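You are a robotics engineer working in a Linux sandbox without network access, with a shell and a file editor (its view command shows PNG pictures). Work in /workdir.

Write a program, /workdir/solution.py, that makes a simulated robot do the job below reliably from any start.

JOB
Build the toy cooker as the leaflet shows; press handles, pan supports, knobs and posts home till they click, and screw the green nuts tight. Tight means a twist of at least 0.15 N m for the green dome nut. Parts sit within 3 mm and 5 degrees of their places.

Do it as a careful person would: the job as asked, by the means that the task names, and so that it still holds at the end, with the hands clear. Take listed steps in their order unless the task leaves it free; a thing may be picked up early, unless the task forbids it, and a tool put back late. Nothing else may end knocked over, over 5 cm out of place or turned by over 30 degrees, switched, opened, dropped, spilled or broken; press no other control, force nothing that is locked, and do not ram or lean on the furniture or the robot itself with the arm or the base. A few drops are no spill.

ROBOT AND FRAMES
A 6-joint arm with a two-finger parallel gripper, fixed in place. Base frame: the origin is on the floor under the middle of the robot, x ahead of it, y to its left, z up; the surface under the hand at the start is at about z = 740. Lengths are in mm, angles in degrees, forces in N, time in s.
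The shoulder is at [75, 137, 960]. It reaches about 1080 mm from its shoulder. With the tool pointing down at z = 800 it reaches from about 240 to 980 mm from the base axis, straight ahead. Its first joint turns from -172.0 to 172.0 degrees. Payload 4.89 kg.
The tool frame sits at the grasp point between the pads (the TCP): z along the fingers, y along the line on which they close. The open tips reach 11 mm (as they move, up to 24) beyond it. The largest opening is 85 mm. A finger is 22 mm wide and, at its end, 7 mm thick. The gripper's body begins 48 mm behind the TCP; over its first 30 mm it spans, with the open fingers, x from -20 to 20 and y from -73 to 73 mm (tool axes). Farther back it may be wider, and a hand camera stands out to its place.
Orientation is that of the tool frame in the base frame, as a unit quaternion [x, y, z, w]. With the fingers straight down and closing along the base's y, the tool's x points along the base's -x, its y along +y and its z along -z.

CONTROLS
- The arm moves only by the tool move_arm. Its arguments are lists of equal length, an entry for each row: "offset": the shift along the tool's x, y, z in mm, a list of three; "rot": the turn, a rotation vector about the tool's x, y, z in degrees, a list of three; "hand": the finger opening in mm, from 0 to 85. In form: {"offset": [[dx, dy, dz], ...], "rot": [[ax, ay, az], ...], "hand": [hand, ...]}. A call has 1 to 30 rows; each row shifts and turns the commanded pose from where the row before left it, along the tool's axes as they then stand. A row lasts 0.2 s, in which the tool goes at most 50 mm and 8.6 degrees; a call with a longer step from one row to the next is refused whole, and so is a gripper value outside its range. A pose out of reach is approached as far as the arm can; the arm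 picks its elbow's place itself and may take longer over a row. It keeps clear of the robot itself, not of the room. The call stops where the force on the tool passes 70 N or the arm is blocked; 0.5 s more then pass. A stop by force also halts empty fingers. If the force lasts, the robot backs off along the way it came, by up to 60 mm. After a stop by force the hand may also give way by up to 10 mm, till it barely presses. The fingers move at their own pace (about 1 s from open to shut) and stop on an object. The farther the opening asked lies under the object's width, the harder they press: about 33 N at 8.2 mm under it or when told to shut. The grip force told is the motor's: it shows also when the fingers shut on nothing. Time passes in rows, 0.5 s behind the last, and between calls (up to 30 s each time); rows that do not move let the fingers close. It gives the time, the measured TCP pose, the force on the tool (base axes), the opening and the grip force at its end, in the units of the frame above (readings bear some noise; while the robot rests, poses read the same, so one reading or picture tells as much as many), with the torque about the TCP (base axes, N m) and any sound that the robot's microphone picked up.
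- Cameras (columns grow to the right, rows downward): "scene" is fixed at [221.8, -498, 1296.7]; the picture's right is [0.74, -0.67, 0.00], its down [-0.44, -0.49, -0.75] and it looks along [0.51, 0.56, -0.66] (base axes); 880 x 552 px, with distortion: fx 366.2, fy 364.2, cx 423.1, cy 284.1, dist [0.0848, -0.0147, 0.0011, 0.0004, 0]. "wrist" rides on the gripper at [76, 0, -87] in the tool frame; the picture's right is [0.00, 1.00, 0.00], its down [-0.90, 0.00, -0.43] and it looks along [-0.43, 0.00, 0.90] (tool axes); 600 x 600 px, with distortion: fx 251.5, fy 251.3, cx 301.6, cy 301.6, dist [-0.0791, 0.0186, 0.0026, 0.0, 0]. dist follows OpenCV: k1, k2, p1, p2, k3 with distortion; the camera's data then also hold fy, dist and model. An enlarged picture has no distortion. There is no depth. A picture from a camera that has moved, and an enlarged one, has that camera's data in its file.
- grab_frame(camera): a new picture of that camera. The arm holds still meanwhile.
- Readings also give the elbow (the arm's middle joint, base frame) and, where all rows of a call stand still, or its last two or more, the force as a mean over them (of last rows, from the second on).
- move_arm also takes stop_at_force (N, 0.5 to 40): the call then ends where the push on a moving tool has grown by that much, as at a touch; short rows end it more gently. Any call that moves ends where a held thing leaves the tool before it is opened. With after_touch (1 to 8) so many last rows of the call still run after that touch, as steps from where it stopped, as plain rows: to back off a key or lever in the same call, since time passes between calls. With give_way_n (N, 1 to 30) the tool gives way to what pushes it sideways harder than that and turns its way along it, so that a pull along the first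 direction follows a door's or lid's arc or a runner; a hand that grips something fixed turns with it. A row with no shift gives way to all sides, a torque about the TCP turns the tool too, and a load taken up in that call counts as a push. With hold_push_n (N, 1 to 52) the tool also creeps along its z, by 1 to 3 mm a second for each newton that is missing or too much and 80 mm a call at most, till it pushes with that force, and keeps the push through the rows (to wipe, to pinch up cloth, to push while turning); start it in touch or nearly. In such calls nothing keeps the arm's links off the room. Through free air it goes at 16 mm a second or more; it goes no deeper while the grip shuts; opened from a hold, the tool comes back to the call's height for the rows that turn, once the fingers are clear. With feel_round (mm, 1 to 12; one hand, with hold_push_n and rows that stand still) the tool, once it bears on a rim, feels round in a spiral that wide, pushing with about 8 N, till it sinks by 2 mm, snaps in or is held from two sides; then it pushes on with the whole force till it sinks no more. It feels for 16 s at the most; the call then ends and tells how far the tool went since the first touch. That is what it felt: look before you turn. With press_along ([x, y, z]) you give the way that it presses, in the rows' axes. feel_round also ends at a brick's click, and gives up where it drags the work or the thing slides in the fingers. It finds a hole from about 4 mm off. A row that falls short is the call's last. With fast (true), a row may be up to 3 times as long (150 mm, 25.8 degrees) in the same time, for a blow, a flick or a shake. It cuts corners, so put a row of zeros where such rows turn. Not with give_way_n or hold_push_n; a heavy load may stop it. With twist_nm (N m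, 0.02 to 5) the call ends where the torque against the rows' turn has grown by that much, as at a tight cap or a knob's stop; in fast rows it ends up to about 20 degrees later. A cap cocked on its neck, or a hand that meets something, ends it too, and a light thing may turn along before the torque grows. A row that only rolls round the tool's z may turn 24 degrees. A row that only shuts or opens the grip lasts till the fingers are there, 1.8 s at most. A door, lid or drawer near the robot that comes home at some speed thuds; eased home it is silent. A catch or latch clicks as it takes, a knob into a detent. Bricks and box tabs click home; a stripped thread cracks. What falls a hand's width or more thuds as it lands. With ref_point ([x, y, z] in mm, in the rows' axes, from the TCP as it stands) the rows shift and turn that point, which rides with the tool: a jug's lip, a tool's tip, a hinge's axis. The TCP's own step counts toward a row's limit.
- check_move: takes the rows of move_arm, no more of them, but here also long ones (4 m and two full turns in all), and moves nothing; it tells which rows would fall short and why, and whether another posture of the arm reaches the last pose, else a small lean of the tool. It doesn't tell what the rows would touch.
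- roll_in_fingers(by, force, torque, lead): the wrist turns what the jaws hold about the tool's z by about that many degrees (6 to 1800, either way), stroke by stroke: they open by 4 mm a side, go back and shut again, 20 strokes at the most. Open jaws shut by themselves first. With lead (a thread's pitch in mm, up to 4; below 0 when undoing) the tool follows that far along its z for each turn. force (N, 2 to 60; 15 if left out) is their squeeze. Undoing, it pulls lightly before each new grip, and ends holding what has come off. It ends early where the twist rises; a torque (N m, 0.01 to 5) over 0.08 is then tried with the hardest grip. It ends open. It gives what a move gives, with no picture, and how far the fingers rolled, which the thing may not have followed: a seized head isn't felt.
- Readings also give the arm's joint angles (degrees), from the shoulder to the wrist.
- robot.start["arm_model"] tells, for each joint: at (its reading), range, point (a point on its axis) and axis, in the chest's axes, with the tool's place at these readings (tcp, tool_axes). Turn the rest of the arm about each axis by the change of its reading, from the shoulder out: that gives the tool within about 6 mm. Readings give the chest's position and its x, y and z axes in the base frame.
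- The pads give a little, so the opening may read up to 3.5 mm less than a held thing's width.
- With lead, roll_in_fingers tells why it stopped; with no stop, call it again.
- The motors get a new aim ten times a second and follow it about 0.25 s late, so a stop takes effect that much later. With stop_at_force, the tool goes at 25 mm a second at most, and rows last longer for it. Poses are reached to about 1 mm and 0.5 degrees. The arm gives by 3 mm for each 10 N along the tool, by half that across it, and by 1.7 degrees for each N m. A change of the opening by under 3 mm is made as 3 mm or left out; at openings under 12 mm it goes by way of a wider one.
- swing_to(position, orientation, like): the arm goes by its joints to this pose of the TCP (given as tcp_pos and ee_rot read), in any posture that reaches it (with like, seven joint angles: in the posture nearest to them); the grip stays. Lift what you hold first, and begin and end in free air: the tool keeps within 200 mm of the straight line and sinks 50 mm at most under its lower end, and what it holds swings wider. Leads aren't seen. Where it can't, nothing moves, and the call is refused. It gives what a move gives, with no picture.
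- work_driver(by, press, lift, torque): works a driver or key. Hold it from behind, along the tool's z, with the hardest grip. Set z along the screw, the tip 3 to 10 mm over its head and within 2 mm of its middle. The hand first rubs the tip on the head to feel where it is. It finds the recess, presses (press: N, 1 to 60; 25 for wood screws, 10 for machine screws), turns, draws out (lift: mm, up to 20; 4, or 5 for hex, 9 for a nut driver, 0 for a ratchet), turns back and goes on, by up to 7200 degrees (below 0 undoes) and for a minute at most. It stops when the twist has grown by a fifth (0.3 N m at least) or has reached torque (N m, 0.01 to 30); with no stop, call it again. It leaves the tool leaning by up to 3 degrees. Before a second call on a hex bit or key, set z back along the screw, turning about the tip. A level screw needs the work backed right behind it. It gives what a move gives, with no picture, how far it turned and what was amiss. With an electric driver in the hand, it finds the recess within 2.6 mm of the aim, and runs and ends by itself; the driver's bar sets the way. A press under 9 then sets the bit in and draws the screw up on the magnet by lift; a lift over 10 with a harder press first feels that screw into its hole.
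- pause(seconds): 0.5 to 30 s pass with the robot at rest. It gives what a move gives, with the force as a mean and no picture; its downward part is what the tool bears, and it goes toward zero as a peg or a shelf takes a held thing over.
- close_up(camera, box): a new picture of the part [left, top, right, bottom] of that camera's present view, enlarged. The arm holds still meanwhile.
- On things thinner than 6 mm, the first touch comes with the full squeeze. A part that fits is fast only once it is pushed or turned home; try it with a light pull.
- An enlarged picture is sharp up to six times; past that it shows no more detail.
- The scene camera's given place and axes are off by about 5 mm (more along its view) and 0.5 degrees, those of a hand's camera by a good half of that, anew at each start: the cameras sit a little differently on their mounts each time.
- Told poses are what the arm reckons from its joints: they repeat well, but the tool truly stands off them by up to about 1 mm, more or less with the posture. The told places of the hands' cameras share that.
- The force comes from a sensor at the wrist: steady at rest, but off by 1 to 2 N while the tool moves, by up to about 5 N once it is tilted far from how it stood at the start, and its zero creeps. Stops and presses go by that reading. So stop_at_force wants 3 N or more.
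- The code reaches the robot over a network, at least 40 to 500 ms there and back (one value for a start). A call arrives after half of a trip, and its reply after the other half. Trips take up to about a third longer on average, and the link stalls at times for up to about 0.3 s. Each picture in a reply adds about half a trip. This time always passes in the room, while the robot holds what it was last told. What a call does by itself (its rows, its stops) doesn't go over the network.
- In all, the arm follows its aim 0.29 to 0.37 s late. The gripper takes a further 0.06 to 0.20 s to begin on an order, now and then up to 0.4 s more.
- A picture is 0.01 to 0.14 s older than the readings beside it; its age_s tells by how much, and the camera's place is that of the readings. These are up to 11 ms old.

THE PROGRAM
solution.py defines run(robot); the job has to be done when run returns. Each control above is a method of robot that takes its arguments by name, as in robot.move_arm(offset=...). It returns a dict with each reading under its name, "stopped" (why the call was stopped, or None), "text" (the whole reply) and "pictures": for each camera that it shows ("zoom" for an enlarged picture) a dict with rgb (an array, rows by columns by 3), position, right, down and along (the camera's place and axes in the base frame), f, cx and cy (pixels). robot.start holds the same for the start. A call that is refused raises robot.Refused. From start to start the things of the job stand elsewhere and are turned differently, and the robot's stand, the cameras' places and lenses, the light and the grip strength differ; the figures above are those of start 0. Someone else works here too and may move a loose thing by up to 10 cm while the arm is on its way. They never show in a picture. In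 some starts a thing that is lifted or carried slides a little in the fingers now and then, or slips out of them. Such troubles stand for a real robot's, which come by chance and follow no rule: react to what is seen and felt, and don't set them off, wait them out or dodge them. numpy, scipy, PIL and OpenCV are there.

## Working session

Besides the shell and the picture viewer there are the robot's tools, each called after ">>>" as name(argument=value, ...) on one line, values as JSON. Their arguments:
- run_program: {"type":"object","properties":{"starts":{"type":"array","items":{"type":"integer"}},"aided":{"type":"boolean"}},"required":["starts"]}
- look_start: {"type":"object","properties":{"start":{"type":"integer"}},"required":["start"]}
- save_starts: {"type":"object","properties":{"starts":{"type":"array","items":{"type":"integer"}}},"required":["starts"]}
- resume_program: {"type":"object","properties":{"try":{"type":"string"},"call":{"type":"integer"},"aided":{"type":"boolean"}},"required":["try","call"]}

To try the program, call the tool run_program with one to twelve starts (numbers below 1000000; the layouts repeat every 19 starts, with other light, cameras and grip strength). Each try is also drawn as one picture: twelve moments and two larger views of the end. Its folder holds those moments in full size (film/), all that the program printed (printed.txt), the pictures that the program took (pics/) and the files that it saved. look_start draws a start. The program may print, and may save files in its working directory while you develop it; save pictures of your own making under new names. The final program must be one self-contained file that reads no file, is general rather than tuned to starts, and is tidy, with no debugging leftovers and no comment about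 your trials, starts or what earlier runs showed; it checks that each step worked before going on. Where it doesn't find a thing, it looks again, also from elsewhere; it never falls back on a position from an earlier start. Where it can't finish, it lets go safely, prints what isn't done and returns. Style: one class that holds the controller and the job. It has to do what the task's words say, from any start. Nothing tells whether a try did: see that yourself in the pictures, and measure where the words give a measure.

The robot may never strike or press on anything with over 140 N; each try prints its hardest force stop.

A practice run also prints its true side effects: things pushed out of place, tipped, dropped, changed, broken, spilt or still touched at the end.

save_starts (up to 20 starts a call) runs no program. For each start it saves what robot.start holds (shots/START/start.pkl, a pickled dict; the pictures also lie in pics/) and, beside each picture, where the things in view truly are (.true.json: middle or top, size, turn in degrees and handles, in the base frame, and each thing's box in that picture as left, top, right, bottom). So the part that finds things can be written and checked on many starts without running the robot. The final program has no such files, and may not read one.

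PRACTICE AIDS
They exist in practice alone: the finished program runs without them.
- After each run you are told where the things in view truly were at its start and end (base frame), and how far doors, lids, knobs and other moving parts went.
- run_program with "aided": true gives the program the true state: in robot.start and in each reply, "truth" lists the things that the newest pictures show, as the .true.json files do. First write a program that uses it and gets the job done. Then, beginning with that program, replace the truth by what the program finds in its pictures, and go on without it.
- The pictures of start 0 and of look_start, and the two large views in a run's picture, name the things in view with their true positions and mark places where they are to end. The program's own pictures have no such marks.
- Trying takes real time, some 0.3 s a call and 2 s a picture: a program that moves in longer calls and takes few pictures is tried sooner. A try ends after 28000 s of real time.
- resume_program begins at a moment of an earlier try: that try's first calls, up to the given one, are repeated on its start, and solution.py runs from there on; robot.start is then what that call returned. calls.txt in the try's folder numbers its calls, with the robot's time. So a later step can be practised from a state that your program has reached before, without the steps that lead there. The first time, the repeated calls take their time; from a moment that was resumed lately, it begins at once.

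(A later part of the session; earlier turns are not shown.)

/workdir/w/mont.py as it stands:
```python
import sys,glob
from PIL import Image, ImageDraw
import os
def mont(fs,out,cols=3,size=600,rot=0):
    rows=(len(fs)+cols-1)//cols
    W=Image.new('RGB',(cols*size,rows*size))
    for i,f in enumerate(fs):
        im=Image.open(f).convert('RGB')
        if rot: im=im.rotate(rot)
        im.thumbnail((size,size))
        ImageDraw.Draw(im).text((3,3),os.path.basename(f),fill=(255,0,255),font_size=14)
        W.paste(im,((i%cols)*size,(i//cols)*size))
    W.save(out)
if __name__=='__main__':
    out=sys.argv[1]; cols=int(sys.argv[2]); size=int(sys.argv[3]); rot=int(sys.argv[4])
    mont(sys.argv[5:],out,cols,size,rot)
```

View /workdir/runs/046_start152/film.png

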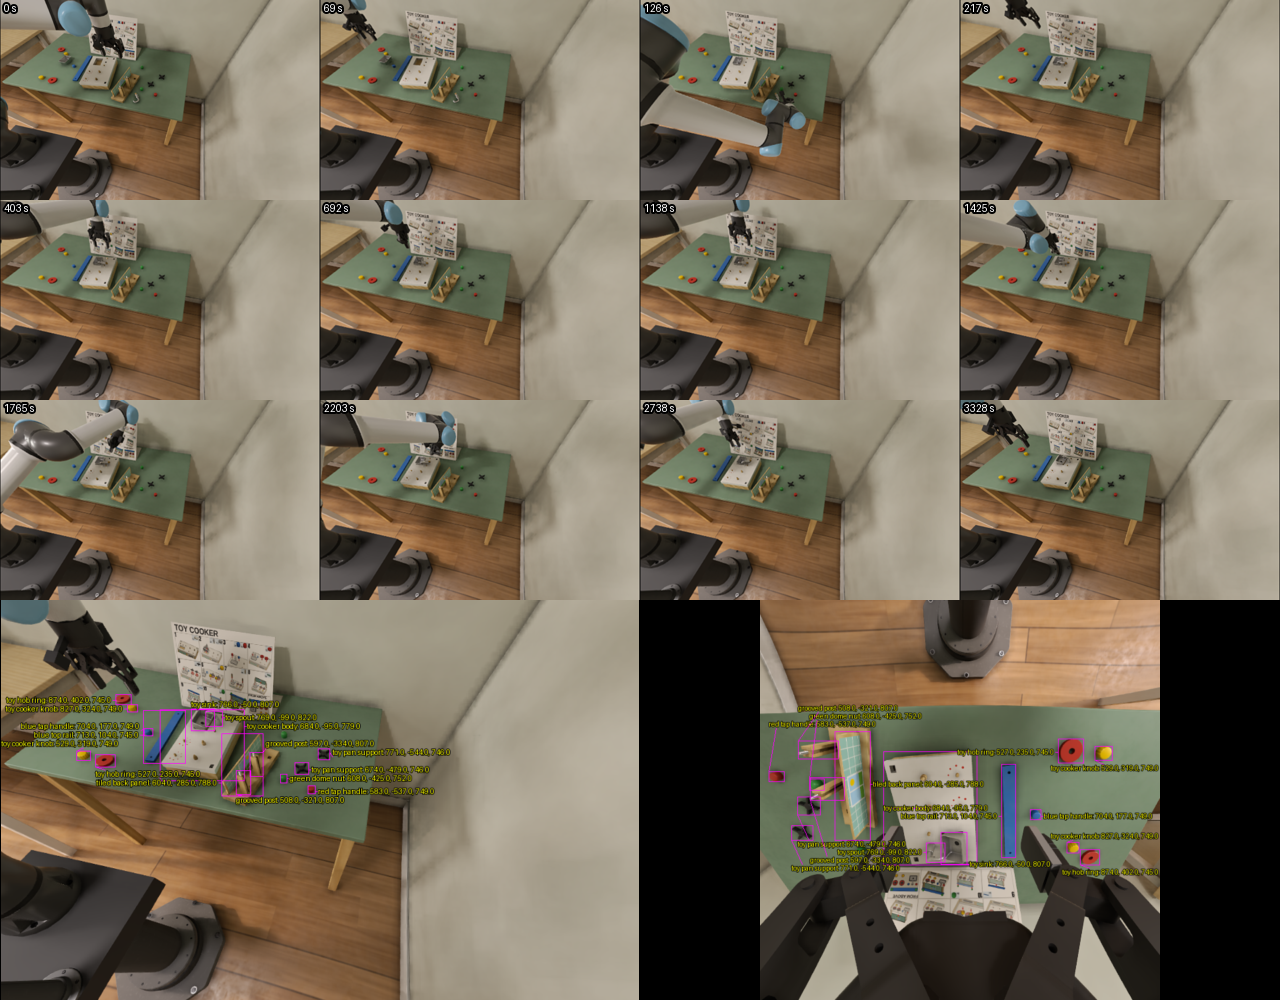

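View /workdir/runs/046_start149/film.png

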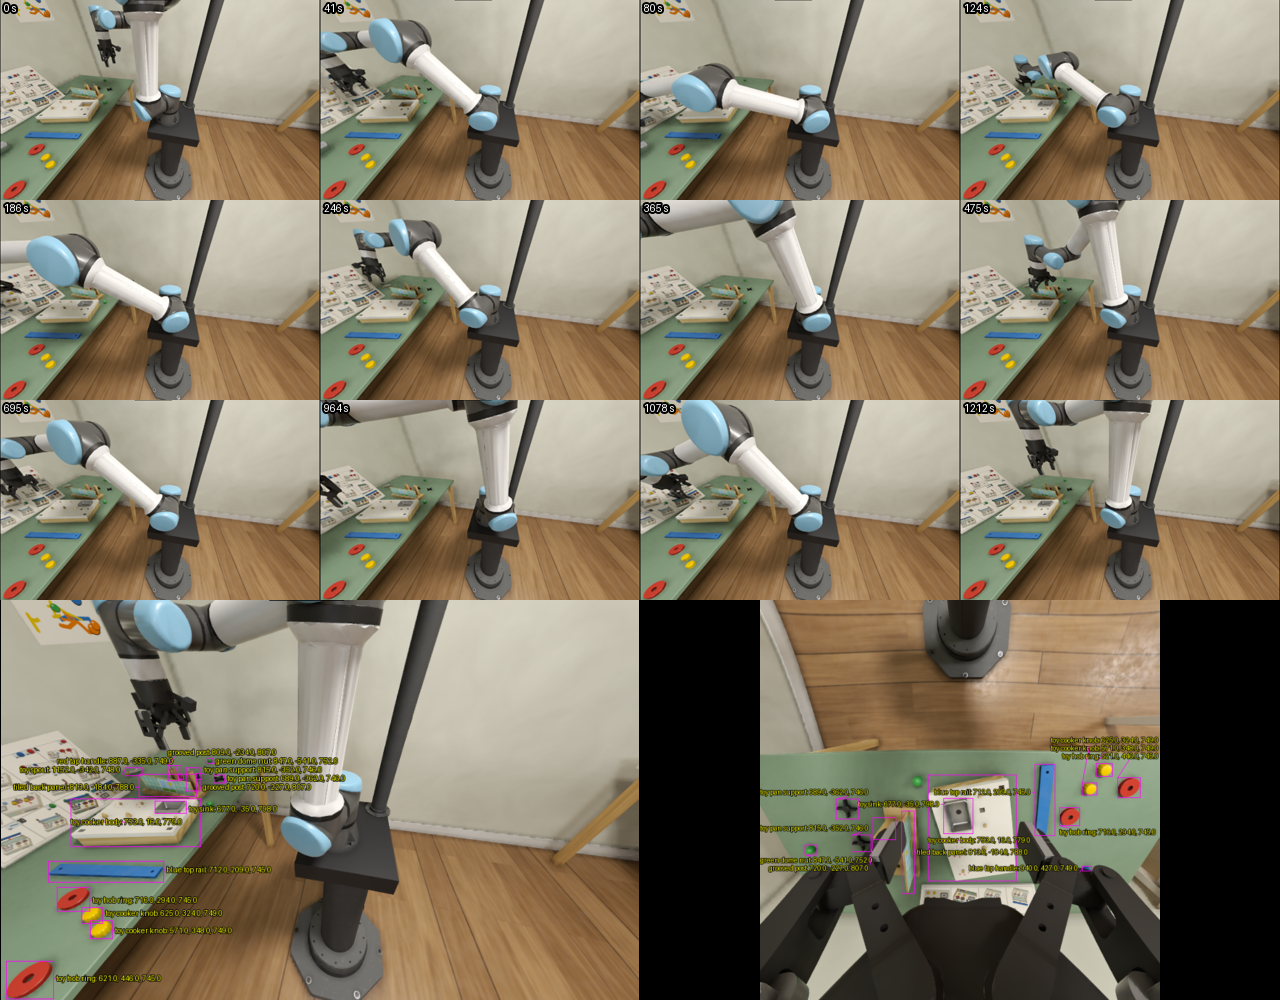

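```bash
cd /workdir; sed -n 1,140p runs/046_start152/calls.txt | awk '{printf "%s %s %s; ", $1,$2,substr($4,1,6)}'; echo; ls runs/046_start152/pics | grep png | head -80 | tr '\n' ' '; cat w/pick.py; cat w/at.py; cat src/dev_tail.py; cat w/resume.py
```

```text
1 2.1 move_a; 2 2.2 grab_f; 3 5.6 move_a; 4 5.7 grab_f; 5 9.1 move_a; 6 9.2 grab_f; 7 11.8 move_a; 8 11.9 grab_f; 9 15.3 move_a; 10 15.4 grab_f; 11 18.8 move_a; 12 18.9 grab_f; 13 28.1 move_a; 14 28.2 grab_f; 15 30.8 move_a; 16 33.6 move_a; 17 33.7 grab_f; 18 37.4 move_a; 19 37.5 grab_f; 20 40.3 move_a; 21 43.0 move_a; 22 43.1 grab_f; 23 46.8 move_a; 24 46.9 grab_f; 25 50.1 move_a; 26 50.2 grab_f; 27 69.2 move_a; 28 74.8 move_a; 29 74.9 close_; 30 77.4 move_a; 31 80.7 move_a; 32 82.0 move_a; 33 84.1 move_a; 34 85.2 move_a; 35 88.5 move_a; 36 91.6 move_a; 37 93.1 move_a; 38 93.2 close_; 39 94.9 grab_f; 40 97.2 move_a; 41 98.4 move_a; 42 99.7 move_a; 43 101.0 move_a; 44 102.3 move_a; 45 103.6 move_a; 46 106.2 move_a; 47 108.1 move_a; 48 110.2 move_a; 49 110.3 close_; 50 117.4 move_a; 51 118.3 move_a; 52 125.8 move_a; 53 125.8 close_; 54 128.1 move_a; 55 132.0 move_a; 56 133.9 move_a; 57 135.0 move_a; 58 138.1 move_a; 59 144.2 move_a; 60 145.8 move_a; 61 145.8 close_; 62 147.3 grab_f; 63 149.6 move_a; 64 150.9 move_a; 65 152.2 move_a; 66 153.4 move_a; 67 154.8 move_a; 68 156.0 move_a; 69 157.3 move_a; 70 158.6 move_a; 71 160.2 move_a; 72 162.1 move_a; 73 163.8 move_a; 74 181.7 move_a; 75 183.4 move_a; 76 185.7 move_a; 77 188.0 move_a; 78 188.1 close_; 79 189.7 move_a; 80 191.4 move_a; 81 198.3 move_a; 82 203.3 move_a; 83 203.5 grab_f; 84 206.9 move_a; 85 207.0 grab_f; 86 210.4 move_a; 87 210.5 grab_f; 88 213.1 move_a; 89 213.2 grab_f; 90 216.6 move_a; 91 216.7 grab_f; 92 220.1 move_a; 93 220.2 grab_f; 94 232.0 move_a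; 95 234.2 move_a; 96 234.3 close_; 97 237.2 move_a; 98 238.8 move_a; 99 239.0 close_; 100 242.5 move_a; 101 246.2 move_a; 102 246.3 close_; 103 250.3 move_a; 104 254.0 move_a; 105 254.2 close_; 106 280.9 move_a; 107 283.4 move_a; 108 283.5 close_; 109 286.4 move_a; 110 288.9 move_a; 111 289.0 close_; 112 291.6 move_a; 113 295.3 move_a; 114 295.4 close_; 115 299.4 move_a; 116 303.1 move_a; 117 303.2 close_; 118 335.7 move_a; 119 340.4 move_a; 120 344.4 move_a; 121 346.7 move_a; 122 348.2 move_a; 123 352.7 move_a; 124 355.0 move_a; 125 355.1 close_; 126 357.1 move_a; 127 358.9 move_a; 128 359.0 close_; 129 361.6 move_a; 130 365.5 move_a; 131 365.6 close_; 132 369.7 move_a; 133 373.6 move_a; 134 373.7 close_; 135 402.9 move_a; 136 403.0 close_; 137 405.2 move_a; 138 407.3 move_a; 139 407.4 close_; 140 410.0 move_a; 
000_scene.png 000_wrist.png 002_wrist.png 005_wrist.png 007_wrist.png 010_wrist.png 012_wrist.png 015_wrist.png 018_wrist.png 022_wrist.png 024_wrist.png 028_wrist.png 031_wrist.png 033_wrist.png 038_zoom.png 049_zoom.png 050_wrist.png 063_zoom.png 069_zoom.png 079_zoom.png 080_wrist.png 099_zoom.png 1001_zoom.png 1003_zoom.png 1005_zoom.png 1007_zoom.png 1011_wrist.png 1013_wrist.png 1015_wrist.png 1017_wrist.png 1019_wrist.png 1021_wrist.png 1025_wrist.png 1028_wrist.png 1030_wrist.png 1032_wrist.png 1034_wrist.png 1036_wrist.png 1040_wrist.png 1042_wrist.png 1044_wrist.png 1046_wrist.png 1048_wrist.png 1050_wrist.png 1054_wrist.png 1056_wrist.png 1058_wrist.png 1060_wrist.png 1062_wrist.png 1064_wrist.png 1068_wrist.png 106_wrist.png 1070_wrist.png 1072_wrist.png 1074_wrist.png 1076_wrist.png 1078_wrist.png 1082_wrist.png 1084_wrist.png 1086_wrist.png 1088_wrist.png 108_wrist.png 1090_wrist.png 1092_wrist.png 110_wrist.png 112_wrist.png 115_wrist.png 117_wrist.png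 121_zoom.png 124_zoom.png 128_zoom.png 131_zoom.png 135_zoom.png 138_zoom.png 141_zoom.png 145_zoom.png 155_zoom.png 158_zoom.png 161_zoom.png 164_zoom.png # python3 w/pick.py size cols run:call ... : overlays of recorded fits
__name__='x'; exec(open('w/rec.py').read())
b=make(0); ims=[]; size=int(sys.argv[1])
for a in sys.argv[3:]:
    run,call=a.split(':')
    for r in records(run):
        if str(r['call']) in call.split(','):
          for v in restore(b,run,r):
            im=overlay(b,v,r['name'],r['after'],size,ignore=own(b,r),load=r['tag']!='load')
            cv2.putText(im,f"{run[4:]} {r['call']} {r['tag']}",(4,16),0,.5,(0,255,255),1); ims.append(im)
sheet(ims,int(sys.argv[2]))
# python3 w/at.py size cols run:from:to:x,y,z ... : the best hand-camera picture of a point in a range of calls
exec(open('w/h.py').read())
import os
size=int(sys.argv[1]); ims=[]
for a in sys.argv[3:]:
    run,lo,hi,p=a.split(':'); p=np.array(eval(p),float); c=[]
    for f in glob.glob(f'runs/{run}/pics/*.json'):
        n=int(os.path.basename(f).split('_')[0])
        if 'scene' in f or 'true' in f or not int(lo)<=n<=int(hi): continue
        j=json.load(open(f)); d=p-j['position']; z=d@j['along']
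        if z<20: continue
        u,v=j['cx']+j['f']*(d@j['right'])/z,j['cy']+j['f']*(d@j['down'])/z
        if 60<u<540 and 60<v<430: c.append((min(j['f']/z,3)-z/400,f,u,v,j['f']/z,n))
    if not c: print('none',a); continue
    _,f,u,v,s,n=max(c); r=95*s
    im=Image.open(f[:-4]+'png').convert('RGB').crop((int(u-r),int(v-r),int(u+r),int(v+r))).resize((size,size),Image.BICUBIC)
    im=np.array(im,float); im=np.clip(im*170/np.percentile(im,92),0,255).astype(np.uint8)
    cv2.putText(im,f"{run[4:]} {n}",(4,16),0,.5,(0,255,255),1); ims.append(im)
sheet(ims,int(sys.argv[2]))


import pickle, time, base64, zlib
np.set_printoptions(precision=2, suppress=True, linewidth=200)
LOG = open('log.txt', 'w')
def _debug(self, *a):
    print('[%d %.0f]' % (self.robot.n, self.now.get('time', 0)), *a, file=LOG, flush=True)
class Counted:
    def __init__(s, robot, n=0):
        s._r = robot; s.n = n; s.start = robot.start; s.Refused = robot.Refused; s.truth = {}
        s.note(robot.start)
    def note(s, r):
        for t in r.get('truth', []) or []: s.truth[(t['name'], tuple(t['centre']))] = t
    def __getattr__(s, name):
        f = getattr(s._r, name)
        def g(**k):
            s.n += 1
            r = f(**k); s.note(r)
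            print('--', s.n, name, {a: (b if a not in ('offset', 'rot', 'hand') else (len(b) if a != 'hand' else b[-1]) if a != 'offset' else np.sum(b, 0).round(1).tolist()) for a, b in k.items()}, '\n', r['text'], file=TXT, flush=True)
            return r
        return g
TXT = open('replies.txt', 'w')
CookerBuilder.debug = _debug
def _status(self, word, T):
    self.debug(word, "off", untwist(inverse(T) @ self.tool() @ self.held.pose), "F", self.now["wrist_force"], "M", self.now["wrist_torque"],
               "w", self.now["grip_width"], "clicks", self.clicks, (self.now["stopped"] or "")[:30])
CookerBuilder.status = _status
def pack(b):
    def one(t):
        return t and dict(name=t.name, pose=t.pose, rest=[r is t.rest for r in KINDS[t.name].rests].index(True), host=t.host and t.host.name,
                    seat=None if t.seat is None else [s is t.seat for _, s in STEPS].index(True), done=t.done, examined=t.examined)
    d = {k: v for k, v in b.__dict__.items() if k not in ('robot', 'now', 'clouds', 'lens', 'things', 'lost', 'held', 'mounts', 'rng')}
    d.update(things=[one(t) for t in b.things], lost=one(b.lost), mounts=[b.mount] * 20,
             held=b.held and dict(b.held.__dict__, origin=one(b.held.origin)))
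    return d
def unpack(b, d):
    b.blocked = []; b.__dict__.update(d); b.things = []
    def one(t):
        return t and SimpleNamespace(**dict(t, done=t.get('done', t['seat'] is not None), rest=KINDS[t['name']].rests[t['rest']], host=t['host'] and b.find(t['host']), seat=None if t['seat'] is None else STEPS[t['seat']][1]))
    for t in d['things']: b.things.append(one(t))
    b.lost = one(d['lost']); b.held = d['held'] and SimpleNamespace(**dict(d['held'], origin=one(d['held']['origin'])))
def checkpoint(b):
    pickle.dump(pack(b), open('state_%d.pkl' % b.robot.n, 'wb'))
CookerBuilder.checkpoint = checkpoint
REC = open('rec.pkl', 'wb')
def _record(self, tag, views, name, before, after):
    pickle.dump(dict(tag=tag, call=self.robot.n, name=name, before=before, after=after, state=pack(self),
                     views=[dict(told=v.told, K=v.K, opening=v.opening) for v in views]), REC); REC.flush()
CookerBuilder.record = _record
# python3 w/resume.py RUN N runner.py... : builds solution.py that resumes at call N, with the state saved there or the last recorded before it
import sys,pickle,base64,zlib,subprocess,json,glob,os
run,n=sys.argv[1:3]
if os.path.exists(f'runs/{run}/state_{n}.pkl'): raw=open(f'runs/{run}/state_{n}.pkl','rb').read()
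else:
    __name__='x'; exec(open('w/rec.py').read())
    r=[r for r in records(run) if r['call']<=int(n)][-1]; raw=pickle.dumps(r['state'])
lens=json.load(open(sorted(glob.glob(f'runs/{run}/pics/*_wrist.json'))[0]))
lens={k:lens[k] for k in ('f','cx','cy','dist')}
open('w/_res.py','w').write(f'''
def resumed(robot):
    b = CookerBuilder.__new__(CookerBuilder)
    unpack(b, pickle.loads(zlib.decompress(base64.b64decode({base64.b64encode(zlib.compress(raw))!r}))))
    b.robot = Counted(robot, {n}); b.now = robot.start; b.clouds = {{}}; b.aim = b.tool()
    b.lens = dict({lens!r}, rgb=np.zeros((600, 600, 3)))
    return b
''')
subprocess.run(['w/build.sh','w/_res.py',*sys.argv[3:]])
```

```bash
cd /workdir; R=runs/046_start152/pics; python3 w/mont.py w/a.png 4 400 0 $R/063_zoom.png $R/069_zoom.png $R/079_zoom.png $R/080_wrist.png $R/099_zoom.png $R/121_zoom.png $R/124_zoom.png $R/128_zoom.png $R/131_zoom.png $R/135_zoom.png $R/138_zoom.png $R/141_zoom.png; cat src/50_survey.py
```

```text
    # ----------------------------------------------------------------- what is known of the room

    def find(self, name):
        return next((thing for thing in self.things if thing.name == name), None)

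    @staticmethod
    def thing(name, T, host=None, seat=None):
        """A thing at a pose, with the way in which it rests there. It moves with its host."""
        what = KINDS[name]
        poses = T @ what.twins
        level = poses[:, 2, :3] @ np.array([rest.pose[2, :3] for rest in what.rests]).T
        twin, rest = np.unravel_index(level.round(6).argmax(), level.shape)
        return SimpleNamespace(name=name, pose=poses[twin], rest=what.rests[rest], host=host,
                               seat=seat, done=False, examined=False)

    @staticmethod
    def footing(thing):
        """The frame under a thing in which its grips are given."""
        return thing.pose @ inverse(thing.rest.pose)

    def riders(self, host):
        return [thing for thing in self.things if thing.host is host]

    def shift(self, thing, T):
        """Notes a new pose for a thing, and with it for those that it bears."""
        for rider in self.riders(thing):
            rider.pose = T @ inverse(thing.pose) @ rider.pose
        thing.pose = T

    def missing(self, name):
        """How many things of a kind are not accounted for."""
        return KINDS[name].count - sum(thing.name == name for thing in self.things)

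    def on_table(self, points, margin):
        return np.all(abs(carry(inverse(self.table.pose), points)[..., :2])
                      < self.table.half - margin, axis=-1)

    def table_region(self):
        """The corner and the size of a map that holds the table."""
        corners = carry(self.table.pose, slab(*(2 * self.table.half + 60), 0, 0))[:, :2]
        return corners.min(0), np.ptp(corners, axis=0)

    # ----------------------------------------------------------------------------------- survey

    def tour(self):
        """Pictures of the whole table from two rows of places high over it, other ones each time."""
        shift = (0, 45, -45)[self.tours % 3]
        self.tours += 1
        self.opening, views = 85.0, []
        for x, y, lean in ((540, -400, 0), (540, -30, 0), (540, 340, 0),
                           (770, 330, 15), (770, -30, 10), (770, -400, 15)):
            self.travel(pose(x - abs(shift), y + shift, self.table_z + 330, pitch=-lean) @ DOWN)
            views.append(self.wide_view())
        return views

    def learn_table(self, views):
        """Takes the table's colour, the commonest ahead of the robot, and its outline."""
        x, y = np.meshgrid(np.arange(520, 940, 8.0), np.arange(-560, 480, 8.0))
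        grid = np.c_[x.ravel(), y.ravel(), np.full(x.size, self.table_z)]
        tints = []
        for view in views:
            uv = self.project(view, grid).astype(int)
            uv = uv[np.all((uv >= 0) & (uv < view.rgb.shape[0]), axis=1)]
            tints.append(view.tint[uv[:, 1], uv[:, 0]][~self.cover(view)[uv[:, 1], uv[:, 0]]])
        tints = np.concatenate(tints)
        colour = np.median(tints, axis=0)
        for radius in (0.2, 0.15, 0.1, 0.1, 0.07, 0.07):
            colour = np.median(tints[np.linalg.norm((tints - colour)[:, :2], axis=1) < radius], axis=0)
        self.table_colour = self.table_colour + colour.astype(np.float32)
        for view in views:
            view.tint = view.tint - colour.astype(np.float32)
        corner, step = np.array([150.0, -1000.0]), 6.0
        chart = self.plan_view(views, "table", self.table_z, corner, (1300, 2000), step)
        labels, _ = ndimage.label(ndimage.binary_opening(chart > 0.5, iterations=2))
        sizes = np.bincount(labels.ravel(), minlength=2)
        sizes[0] = 0
        if sizes.max() < 2000:
            raise Setback("the table is not in sight")
        rows, columns = np.nonzero(sizes[labels] > 0.15 * sizes.max())
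        spots = corner + step * np.c_[columns, rows]
        middle, size, angle = cv2.minAreaRect(spots.astype(np.float32))
        turns = round(angle / 90)
        self.table = SimpleNamespace(pose=pose(*middle, self.table_z, angle - 90 * turns),
                                     half=np.roll(size, turns) / 2)

    def settle(self, thing, views, T):
        """Fits a thing that is level, and taken to be near T, to the pictures. What it bears
        counts toward the fit's worth."""
        self.shift(thing, T)
        fit = self.fit(views, thing.name, T, [8, 8, 0, 0, 0, 8], (8, 4, 2), [thing])
        self.shift(thing, fit.pose)
        for rider in self.riders(thing):
            fit.worth += self.fit(views, rider.name, rider.pose, [1, 1, 0, 0, 0, 0], (2,), [rider]).worth
        return fit

    def locate(self, fixture, views, known=True):
        """Takes anew where the body, the leaflet or the rack stands. If the body has moved, the
        parts that merely rest in it want another look."""
        name = fixture.name
        region = (fixture.pose[:2, 3] - 330, (660, 660)) if known else None
        spots = self.spot(views, name, [fixture.rest], 2, region=region,
                          ignore=[fixture, *self.riders(fixture)])
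        guesses = [T @ pose(yaw=yaw) for score, T in spots if score > 0.8 * spots[0][0]
                   for yaw in ((0,) if name == "leaflet" else (0, 180))]
        before = fixture.pose
        fits = [self.settle(fixture, views, T) for T in [before] * known + guesses]
        self.debug("locate", name, [round(s, 2) for s, _ in spots], [(f.pose[:2, 3].round(1).tolist(), round(float(yaw_of(f.pose)), 1), round(f.share, 2), f.worth) for f in fits])
        best = max(fits, key=lambda fit: fit.worth, default=None)
        seen = best is not None and max([best.share] + [score for score, _ in spots]) > 0.3
        self.shift(fixture, best.pose if seen else before)
        for rider in self.riders(fixture):
            if rider.name in UNFASTENED and apart(before, fixture.pose)[0] > 3:
                rider.done = False
        return seen

    def chart_fixtures(self, views):
        """Begins the list of things anew, with the body, the leaflet and the rack."""
        self.things = []
        for name in FIXTURES:
            fixture = self.thing(name, np.eye(4))
            self.things.append(fixture)
            if name == "block":
                self.things += [self.thing(part, place, fixture) for part, place in RACKED]
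            if not self.locate(fixture, views, known=False):
                raise Setback(f"the {name} is not in sight")

    def chart_parts(self, views):
        """Adds the loose parts that lie on the table in their usual ways."""
        for name in LOOSE:
            rests = KINDS[name].rests[:2 if name == "spout" else 1]
            spots = self.spot(views, name, rests, KINDS[name].count + 2)
            found = []
            for score, T in spots:
                if score > max(0.4, 0.6 * spots[0][0]):
                    thing = self.thing(name, T)
                    found.append((score + self.settle(thing, views, thing.pose).share, thing))
            found.sort(key=lambda pair: -pair[0])
            self.debug(name, [round(s, 2) for s, _ in spots], [(t.pose[:2, 3].round().tolist(), round(yaw_of(t.pose)), round(m, 2)) for m, t in found])
            self.things += [thing for merit, thing in found[:KINDS[name].count] if merit > 0.75]

    def circle_body(self):
        """Pictures of the body from all round."""
        body = self.find("body")
        heading = self.joints_for(self.raised(shifted(DOWN, body.pose[:3, 3]), body.pose[2, 3] + 150))[0]
        views = []
        for yaw, lean in zip(range(-150, 151, 60), (0, 22, -15, 22, -15, 0)):
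            for share in (1, 0.5, 0):
                T = (pose(*body.pose[:3, 3], yaw=heading + yaw, pitch=180 + share * lean)
                     @ pose(x=-70, z=-150))
                if self.clearance(T, self.opening) > 30:
                    self.travel(T)
                    views.append(self.wide_view())
                    break
        return views

    def calibrate(self, views):
        """Finds how the hand camera sits on its mount: so that all pictures agree on the body."""
        body = self.find("body")
        marks = np.concatenate([slab(300 * k, 190 * k, 0, 0)[::2] for k in (0.3, 0.8)])
        guesses = []
        for view in views:
            spots = self.spot([view], "body", [body.rest], 1, region=(body.pose[:2, 3] - 240, (480, 480)),
                              ignore=[body])
            T = spots[0][1] if spots else body.pose
            ray = T[:3, 3] - self.camera(view)[:3, 3]
            guesses.append([shifted(T, share * ray) for share in (0, -0.05, 0.05)])
        for reaches in ((8, 4, 2), (3, 1.5, 1.0)):
            fits = [max((self.fit([view], "body", T, [6, 6, 8, 1.5, 1.5, 2], reaches, [body])
                         for T in poses), key=lambda fit: fit.share) for view, poses in zip(views, guesses)]
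            seen = [(view, self.project(view, carry(fit.pose, marks)))
                    for view, fit in zip(views, fits) if fit.share > 0.6]
            self.debug("calibration shares", [round(f.share, 2) for f in fits])
            if len(seen) < 4:
                raise Setback("the body is not where it was seen")

            def misfit(v):
                self.mount_error = twist(v[:6])
                points = carry(pose(*v[6:]), marks)
                return np.concatenate([(self.project(view, points) - uv).ravel() / 0.3
                                       for view, uv in seen] + [v[:6] / [3, 3, 8, 0.5, 0.5, 0.5]])

            guess = np.r_[untwist(self.mount_error), body.pose[:3, 3], yaw_of(body.pose)]
            answer = least_squares(misfit, guess, loss="soft_l1", f_scale=2.0).x
            scatter = 0.3 * np.std(misfit(answer)[:-6])
            self.debug("mount", answer.round(2), "rms px", round(scatter, 2))
            if scatter > 1.5:
                raise Setback("the pictures of the body disagree")
            body.pose = pose(*answer[6:])
            guesses = [[body.pose]] * len(views)
        self.table_z = body.pose[2, 3] - body.rest.pose[2, 3]

    def survey(self):
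        """Finds the table and the large things, calibrates the camera, then finds the parts."""
        self.mount_error = np.eye(4)
        views = self.tour()
        self.learn_table(views)
        self.chart_fixtures(views)
        self.calibrate(self.circle_body())
        body = self.find("body").pose
        self.chart_fixtures(views)
        moved = apart(body, self.find("body").pose)[0] > 5
        self.find("body").pose = body
        self.chart_parts(views)
        self.surveyed, self.unsure = True, moved or any(map(self.missing, KINDS))

    # ------------------------------------------------------------- looking for what has strayed

    def shows(self, views, thing):
        """Whether the pictures show a thing's paint where it is thought to be."""
        what, painted, filled = KINDS[thing.name], 0, 1e-6
        for view in views:
            inside = self.silhouette(view, thing.pose, [s for s in what.shape if s.paint == what.paint]) > 0
            inside &= ~self.cover(view, self.maskers(None, self.table_z + 40, [thing]))
            painted, filled = painted + self.painted(view, what.paint)[inside].sum(), filled + inside.sum()
        self.debug("shows", thing.name, round(painted / filled, 2), round(filled))
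        return painted > 0.42 * filled

    def look_round(self, point, span):
        """Enlarged pictures, from sides far apart, of what lies round a point."""
        back = pose(x=-15, z=-95 - 0.45 * span)
        poses = [pose(*point, yaw=yaw, pitch=lean) @ DOWN @ pose(yaw=roll) @ back
                 for lean, yaws in ((0, 1), (18, 8), (36, 8)) for yaw in range(0, 360, 360 // yaws)
                 for roll in range(0, 360, 60)]
        poses = [T for T in poses if self.clearance(T, self.opening) > 25]
        eyes = np.array([carry(T, self.mount[:3, 3]) for T in poses]).reshape(-1, 3)
        ways = (eyes - point) / np.linalg.norm(eyes - point, axis=1, keepdims=True)
        ball = point + 0.25 * span * np.r_[lathe([(1, 0)], sides=6), [UP]]
        merit = (np.array([-self.hidden(eye, ball).mean() for eye in eyes]) - (ways[:, 2] < 0.72)
                 - np.array([abs(self.joints_for(T)[5]) for T in poses]) / 900)
        novelty, views = 2 * ways[:, 2], []
        for _ in range(min(4, len(poses))):
            best = np.argmax(merit + novelty)
            novelty = np.minimum(novelty, np.linalg.norm(ways - ways[best], axis=1))
            self.travel(poses[best])
            views.append(self.close_view([point], 0.6 * span + 22))
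        return views

    def patch(self, view, paint, T, name):
        """The pixels of a paint that no known thing accounts for round a thing at the pose T, and
        the pixels that are free to judge; both at a fifth of the picture's size."""
        what = KINDS[name]
        z = carry(T, what.corners)[:, 2].min() + 8 if paint == "wood" else np.inf
        free = ~self.cover(view, self.maskers(paint, z))
        shown = self.painted(view, paint) & free
        if paint == "steel":
            busy = self.painted(view, "busy") & ~free & ~self.cover(view)
            shown, free = shown | busy, ~self.cover(view)
        shown = ndimage.binary_fill_holes(ndimage.binary_closing(shown[::5, ::5], iterations=2))
        labels, _ = ndimage.label(shown)
        ball = solids(None, *tube([0 * UP] * 2, what.span / 2 + 8))
        near = self.silhouette(view, T @ pose(*what.middle), ball, 5) > 0
        sizes = np.bincount(labels[near], minlength=2)[1:]
        return np.isin(labels, 1 + np.flatnonzero(sizes > max(0.25 * sizes.max(), 20))), free[::5, ::5]

    def likely_poses(self, views, name, T):
        """The poses in which a thing would best fill the patches of its paints round the pose T."""
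        what, patches, rays = KINDS[name], [], []
        shapes = {paint: [s for s in what.shape if s.paint == paint and not s.mark]
                  for paint in (what.paint, "wood")}
        for view, (paint, shape) in itertools.product(views, shapes.items()):
            patch, free = self.patch(view, paint, T, name)
            if shape and patch.any():
                patches.append((view, shape, patch, free))
            if paint == what.paint and patch.any():
                camera, pixel = self.camera(view), 5 * np.argwhere(patch).mean(0)[::-1]
                way = camera[:3, :3] @ np.linalg.solve(view.K, np.r_[pixel, 1])
                rays.append((np.eye(3) - np.outer(way, way) / (way @ way), camera[:3, 3]))
        if len(rays) < 2:
            return []
        centre = self.cloud(shapes[what.paint]).mean(0)
        point = np.linalg.solve(sum(P for P, _ in rays) + 1e-3 * np.eye(3),
                                sum(P @ eye for P, eye in rays) + 1e-3 * carry(T, centre))

        def overlap(S):
            total = 0.0
            for view, shape, patch, free in patches:
                fill = (self.silhouette(view, S, shape, 5) > 0) & free
                total += (fill & patch).sum() / (fill | patch).sum()
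            return total

        def best(frames, most=1):
            return sorted(frames, key=lambda F: overlap(F @ pose(*-centre)), reverse=True)[:most]

        rng, turns = np.random.default_rng(0), Rotation.random(500, random_state=0).as_rotvec(degrees=True)
        frames = best([twist(np.r_[point, turn]) for turn in turns], 5)
        for rest in what.rests:
            stance = shifted(rest.pose, -rest.pose[:3, 3])
            frames += best([pose(*point, yaw) @ stance for yaw in range(0, 360, 10)])
        for size in (1, 0.7, 0.5, 0.3):
            jolt = size * np.array([4, 4, 4, 12, 12, 12])
            frames = [best([F] + [F @ twist(rng.normal(0, jolt)) for _ in range(20)])[0] for F in frames]
        return [F @ pose(*-centre) for F in frames]

    def slots(self, name):
        """The free places that are meant for a kind of thing: (host, place) pairs."""
        return [(host, place) for host, places in ((self.find("body"), STEPS), (self.find("block"), RACKED))
                for part, place in places if part == name
                and not any(t.seat is place or t.name == name and self.slip(t, host.pose @ place)[0] < 10
                            for t in self.things)]

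    @staticmethod
    def slip(thing, T):
        """How far a thing is off a pose: sideways, upward and in angle."""
        poses = inverse(T) @ thing.pose @ KINDS[thing.name].twins
        off = poses[np.trace(poses, axis1=1, axis2=2).argmax()]
        return np.linalg.norm(off[:2, 3]), off[2, 3], apart(np.eye(4), off)[1]

    def spot_anywhere(self, views, name, rests, most, region=None):
        """The likeliest places within reach of a thing on the table, the body, the rack and the rail."""
        spots = self.spot(views, name, rests, most + 2, region)
        spots = [(score, T) for score, T in spots if apart(T, pose(*self.shoulder))[0] < 1080][:most]
        for host in filter(None, map(self.find, ("body", "block", "rail"))):
            round_host = host.pose[:2, 3] - 220, (440, 440)
            spots += self.spot(views, name, rests, most, region or round_host, host=host)
        return spots

    def sunk(self, name, T):
        """How deep a thing would lie in the table, the body or the rack."""
        cloud = carry(T, self.part_cloud(name))
        return -min(0, cloud[:, 2].min() - self.table_z,
                    *(self.gap(cloud, self.find(host)).min() for host in ("body", "block")))

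    def recognise(self, views, name, T):
        """The best fit of a thing near the pose T. It is tried in its likely poses, jolted out of the
        best ones as long as none fits well, and at last turned over and round."""
        what, rng, fits = KINDS[name], np.random.default_rng(0), []
        for view in views if what.paint == "steel" else ():
            self.mask_seams(view)
        region = carry(T, what.middle)[:2] - what.span, (2 * what.span, 2 * what.span)
        slots = [host.pose @ place for host, place in self.slots(name)]
        slots = [S for S in slots if apart(S, T)[0] < 80]
        deepest = 6 + max([self.sunk(name, S) for S in slots], default=0)

        def attempt(S, change=np.eye(4)):
            S = S @ pose(*what.middle) @ change @ pose(*-what.middle)
            fits.append(self.fit(views, name, S, [5, 5, 5, 12, 12, 12], (6, 3, 1.5)))
            fits[-1].sound = self.sunk(name, fits[-1].pose) < deepest
            fits.sort(key=lambda fit: (fit.sound, fit.worth), reverse=True)

        spots = [S for rest in what.rests for _, S in self.spot_anywhere(views, name, [rest], 1, region)]
        for S in [T] + slots + spots + self.likely_poses(views, name, T):
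            attempt(S)
        turns = [pose(yaw=yaw, roll=roll) for yaw in (0, 90, 180, 270) for roll in (0, 180)]
        jolt = np.r_[3 + np.ptp(what.corners, axis=0) / 14, [min(12, 1200 / what.span)] * 3]
        while len(fits) < 80 and fits[0].share < 0.85 and fits[0].worth > -0.5 * fits[0].points:
            turn = turns[rng.integers(8) * (len(fits) % 2)]
            attempt(rng.choice(fits[:4]).pose, twist(rng.normal(0, jolt)) @ turn)
        leading = fits[0].pose
        for turn in turns:
            attempt(leading, turn)
        self.debug("examine", name, len(fits), [(round(f.share, 2), f.worth, round(float(f.pose[2, 2]), 2)) for f in fits[:4]])
        best = self.fit(views, name, fits[0].pose, [2, 2, 2, 4, 4, 4], (2, 1))
        best.share *= fits[0].sound * min(1, best.points / 300)
        self.record("examine", views, name, T, best.pose)
        return best

    def examine(self, name, poses):
        """Looks closely for a thing near these poses in turn, however it lies, and notes it where it
        fits best. Tells whether it was found."""
        what, best = KINDS[name], SimpleNamespace(share=0.0)
        for T in poses:
            for _ in range(2):
                middle = carry(T, what.middle)
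                fit = self.recognise(self.look_round(middle, what.span), name, T)
                T = fit.pose
                if fit.share < 0.3 or np.linalg.norm(carry(T, what.middle) - middle) < 0.3 * what.span + 15:
                    break
            best = max(best, fit, key=lambda fit: fit.share)
            if best.share > 0.6:
                break
        if best.share < 0.35:
            return False
        self.things.append(self.as_found(name, best.pose))
        self.debug("found", name, best.pose[:3, 3], "rest", [r is self.things[-1].rest for r in what.rests].index(True), "tilt", np.degrees(np.arccos(min(self.footing(self.thing(name, best.pose))[2, 2], 1))).round(1), "z", round(self.footing(self.things[-1])[2, 3] - self.table_z, 1), "share", round(best.share, 2), self.things[-1].host and self.things[-1].host.name, self.things[-1].seat is not None)
        return True

    def as_found(self, name, T):
        """A thing that was seen at the pose T, with the face, the host or the seat that bears it."""
        thing = self.thing(name, T)
        base = self.footing(thing)
        for z in (self.table_z, self.find("body").pose[2, 3]):
            if base[2, 2] > 0.99 and abs(base[2, 3] - z) < 3:
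                thing.pose = pose(*base[:2, 3], z, yaw_of(base)) @ thing.rest.pose
        cloud = carry(thing.pose, self.part_cloud(name))
        for host in (self.find("body"), self.find("block")):
            if cloud[:, 2].min() > self.table_z + 3 and self.gap(cloud, host).min() < 15:
                thing.host = host
        for host, place in self.slots(name):
            aside, height, angle = self.slip(thing, host.pose @ place)
            if (host.name == "body" and aside < 2 + KINDS[name].span / 50 and angle < 5
                    and height < (7 if name == "nut" else 3)):
                thing.host, thing.seat = host, place
        thing.examined = True
        return thing

    def seek(self, name, views):
        """Examines the places where the pictures show something like a thing that is missing,
        and the one where it was last."""
        what = KINDS[name]
        spots = self.spot_anywhere(views, name, what.rests[::-1], 3)
        if self.lost and self.lost.name == name:
            spots.append((0.4, self.lost.pose))
        spots += [(0.3, host.pose @ place) for host, place in self.slots(name) if what.paint == "wood"]
        spots.sort(key=lambda pair: -pair[0])
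        self.debug("seek", name, [(round(s, 2), T[:3, 3].round().tolist()) for s, T in spots])
        return self.examine(name, [T for _, T in spots[:5]])

    def take_stock(self):
        """Looks whether everything is where it is thought to be, and seeks what is not."""
        views = self.tour()
        for name in FIXTURES:
            if not self.locate(self.find(name), views) and name == "body":
                raise Setback("the body is not in sight")
        self.things = [t for t in self.things if t.name in FIXTURES or t.host or t.name == "panel"
                       or self.shows(views, t)]
        for name in KINDS:
            while self.missing(name) and self.seek(name, views):
                pass
        self.lost, self.unsure = None, False
```

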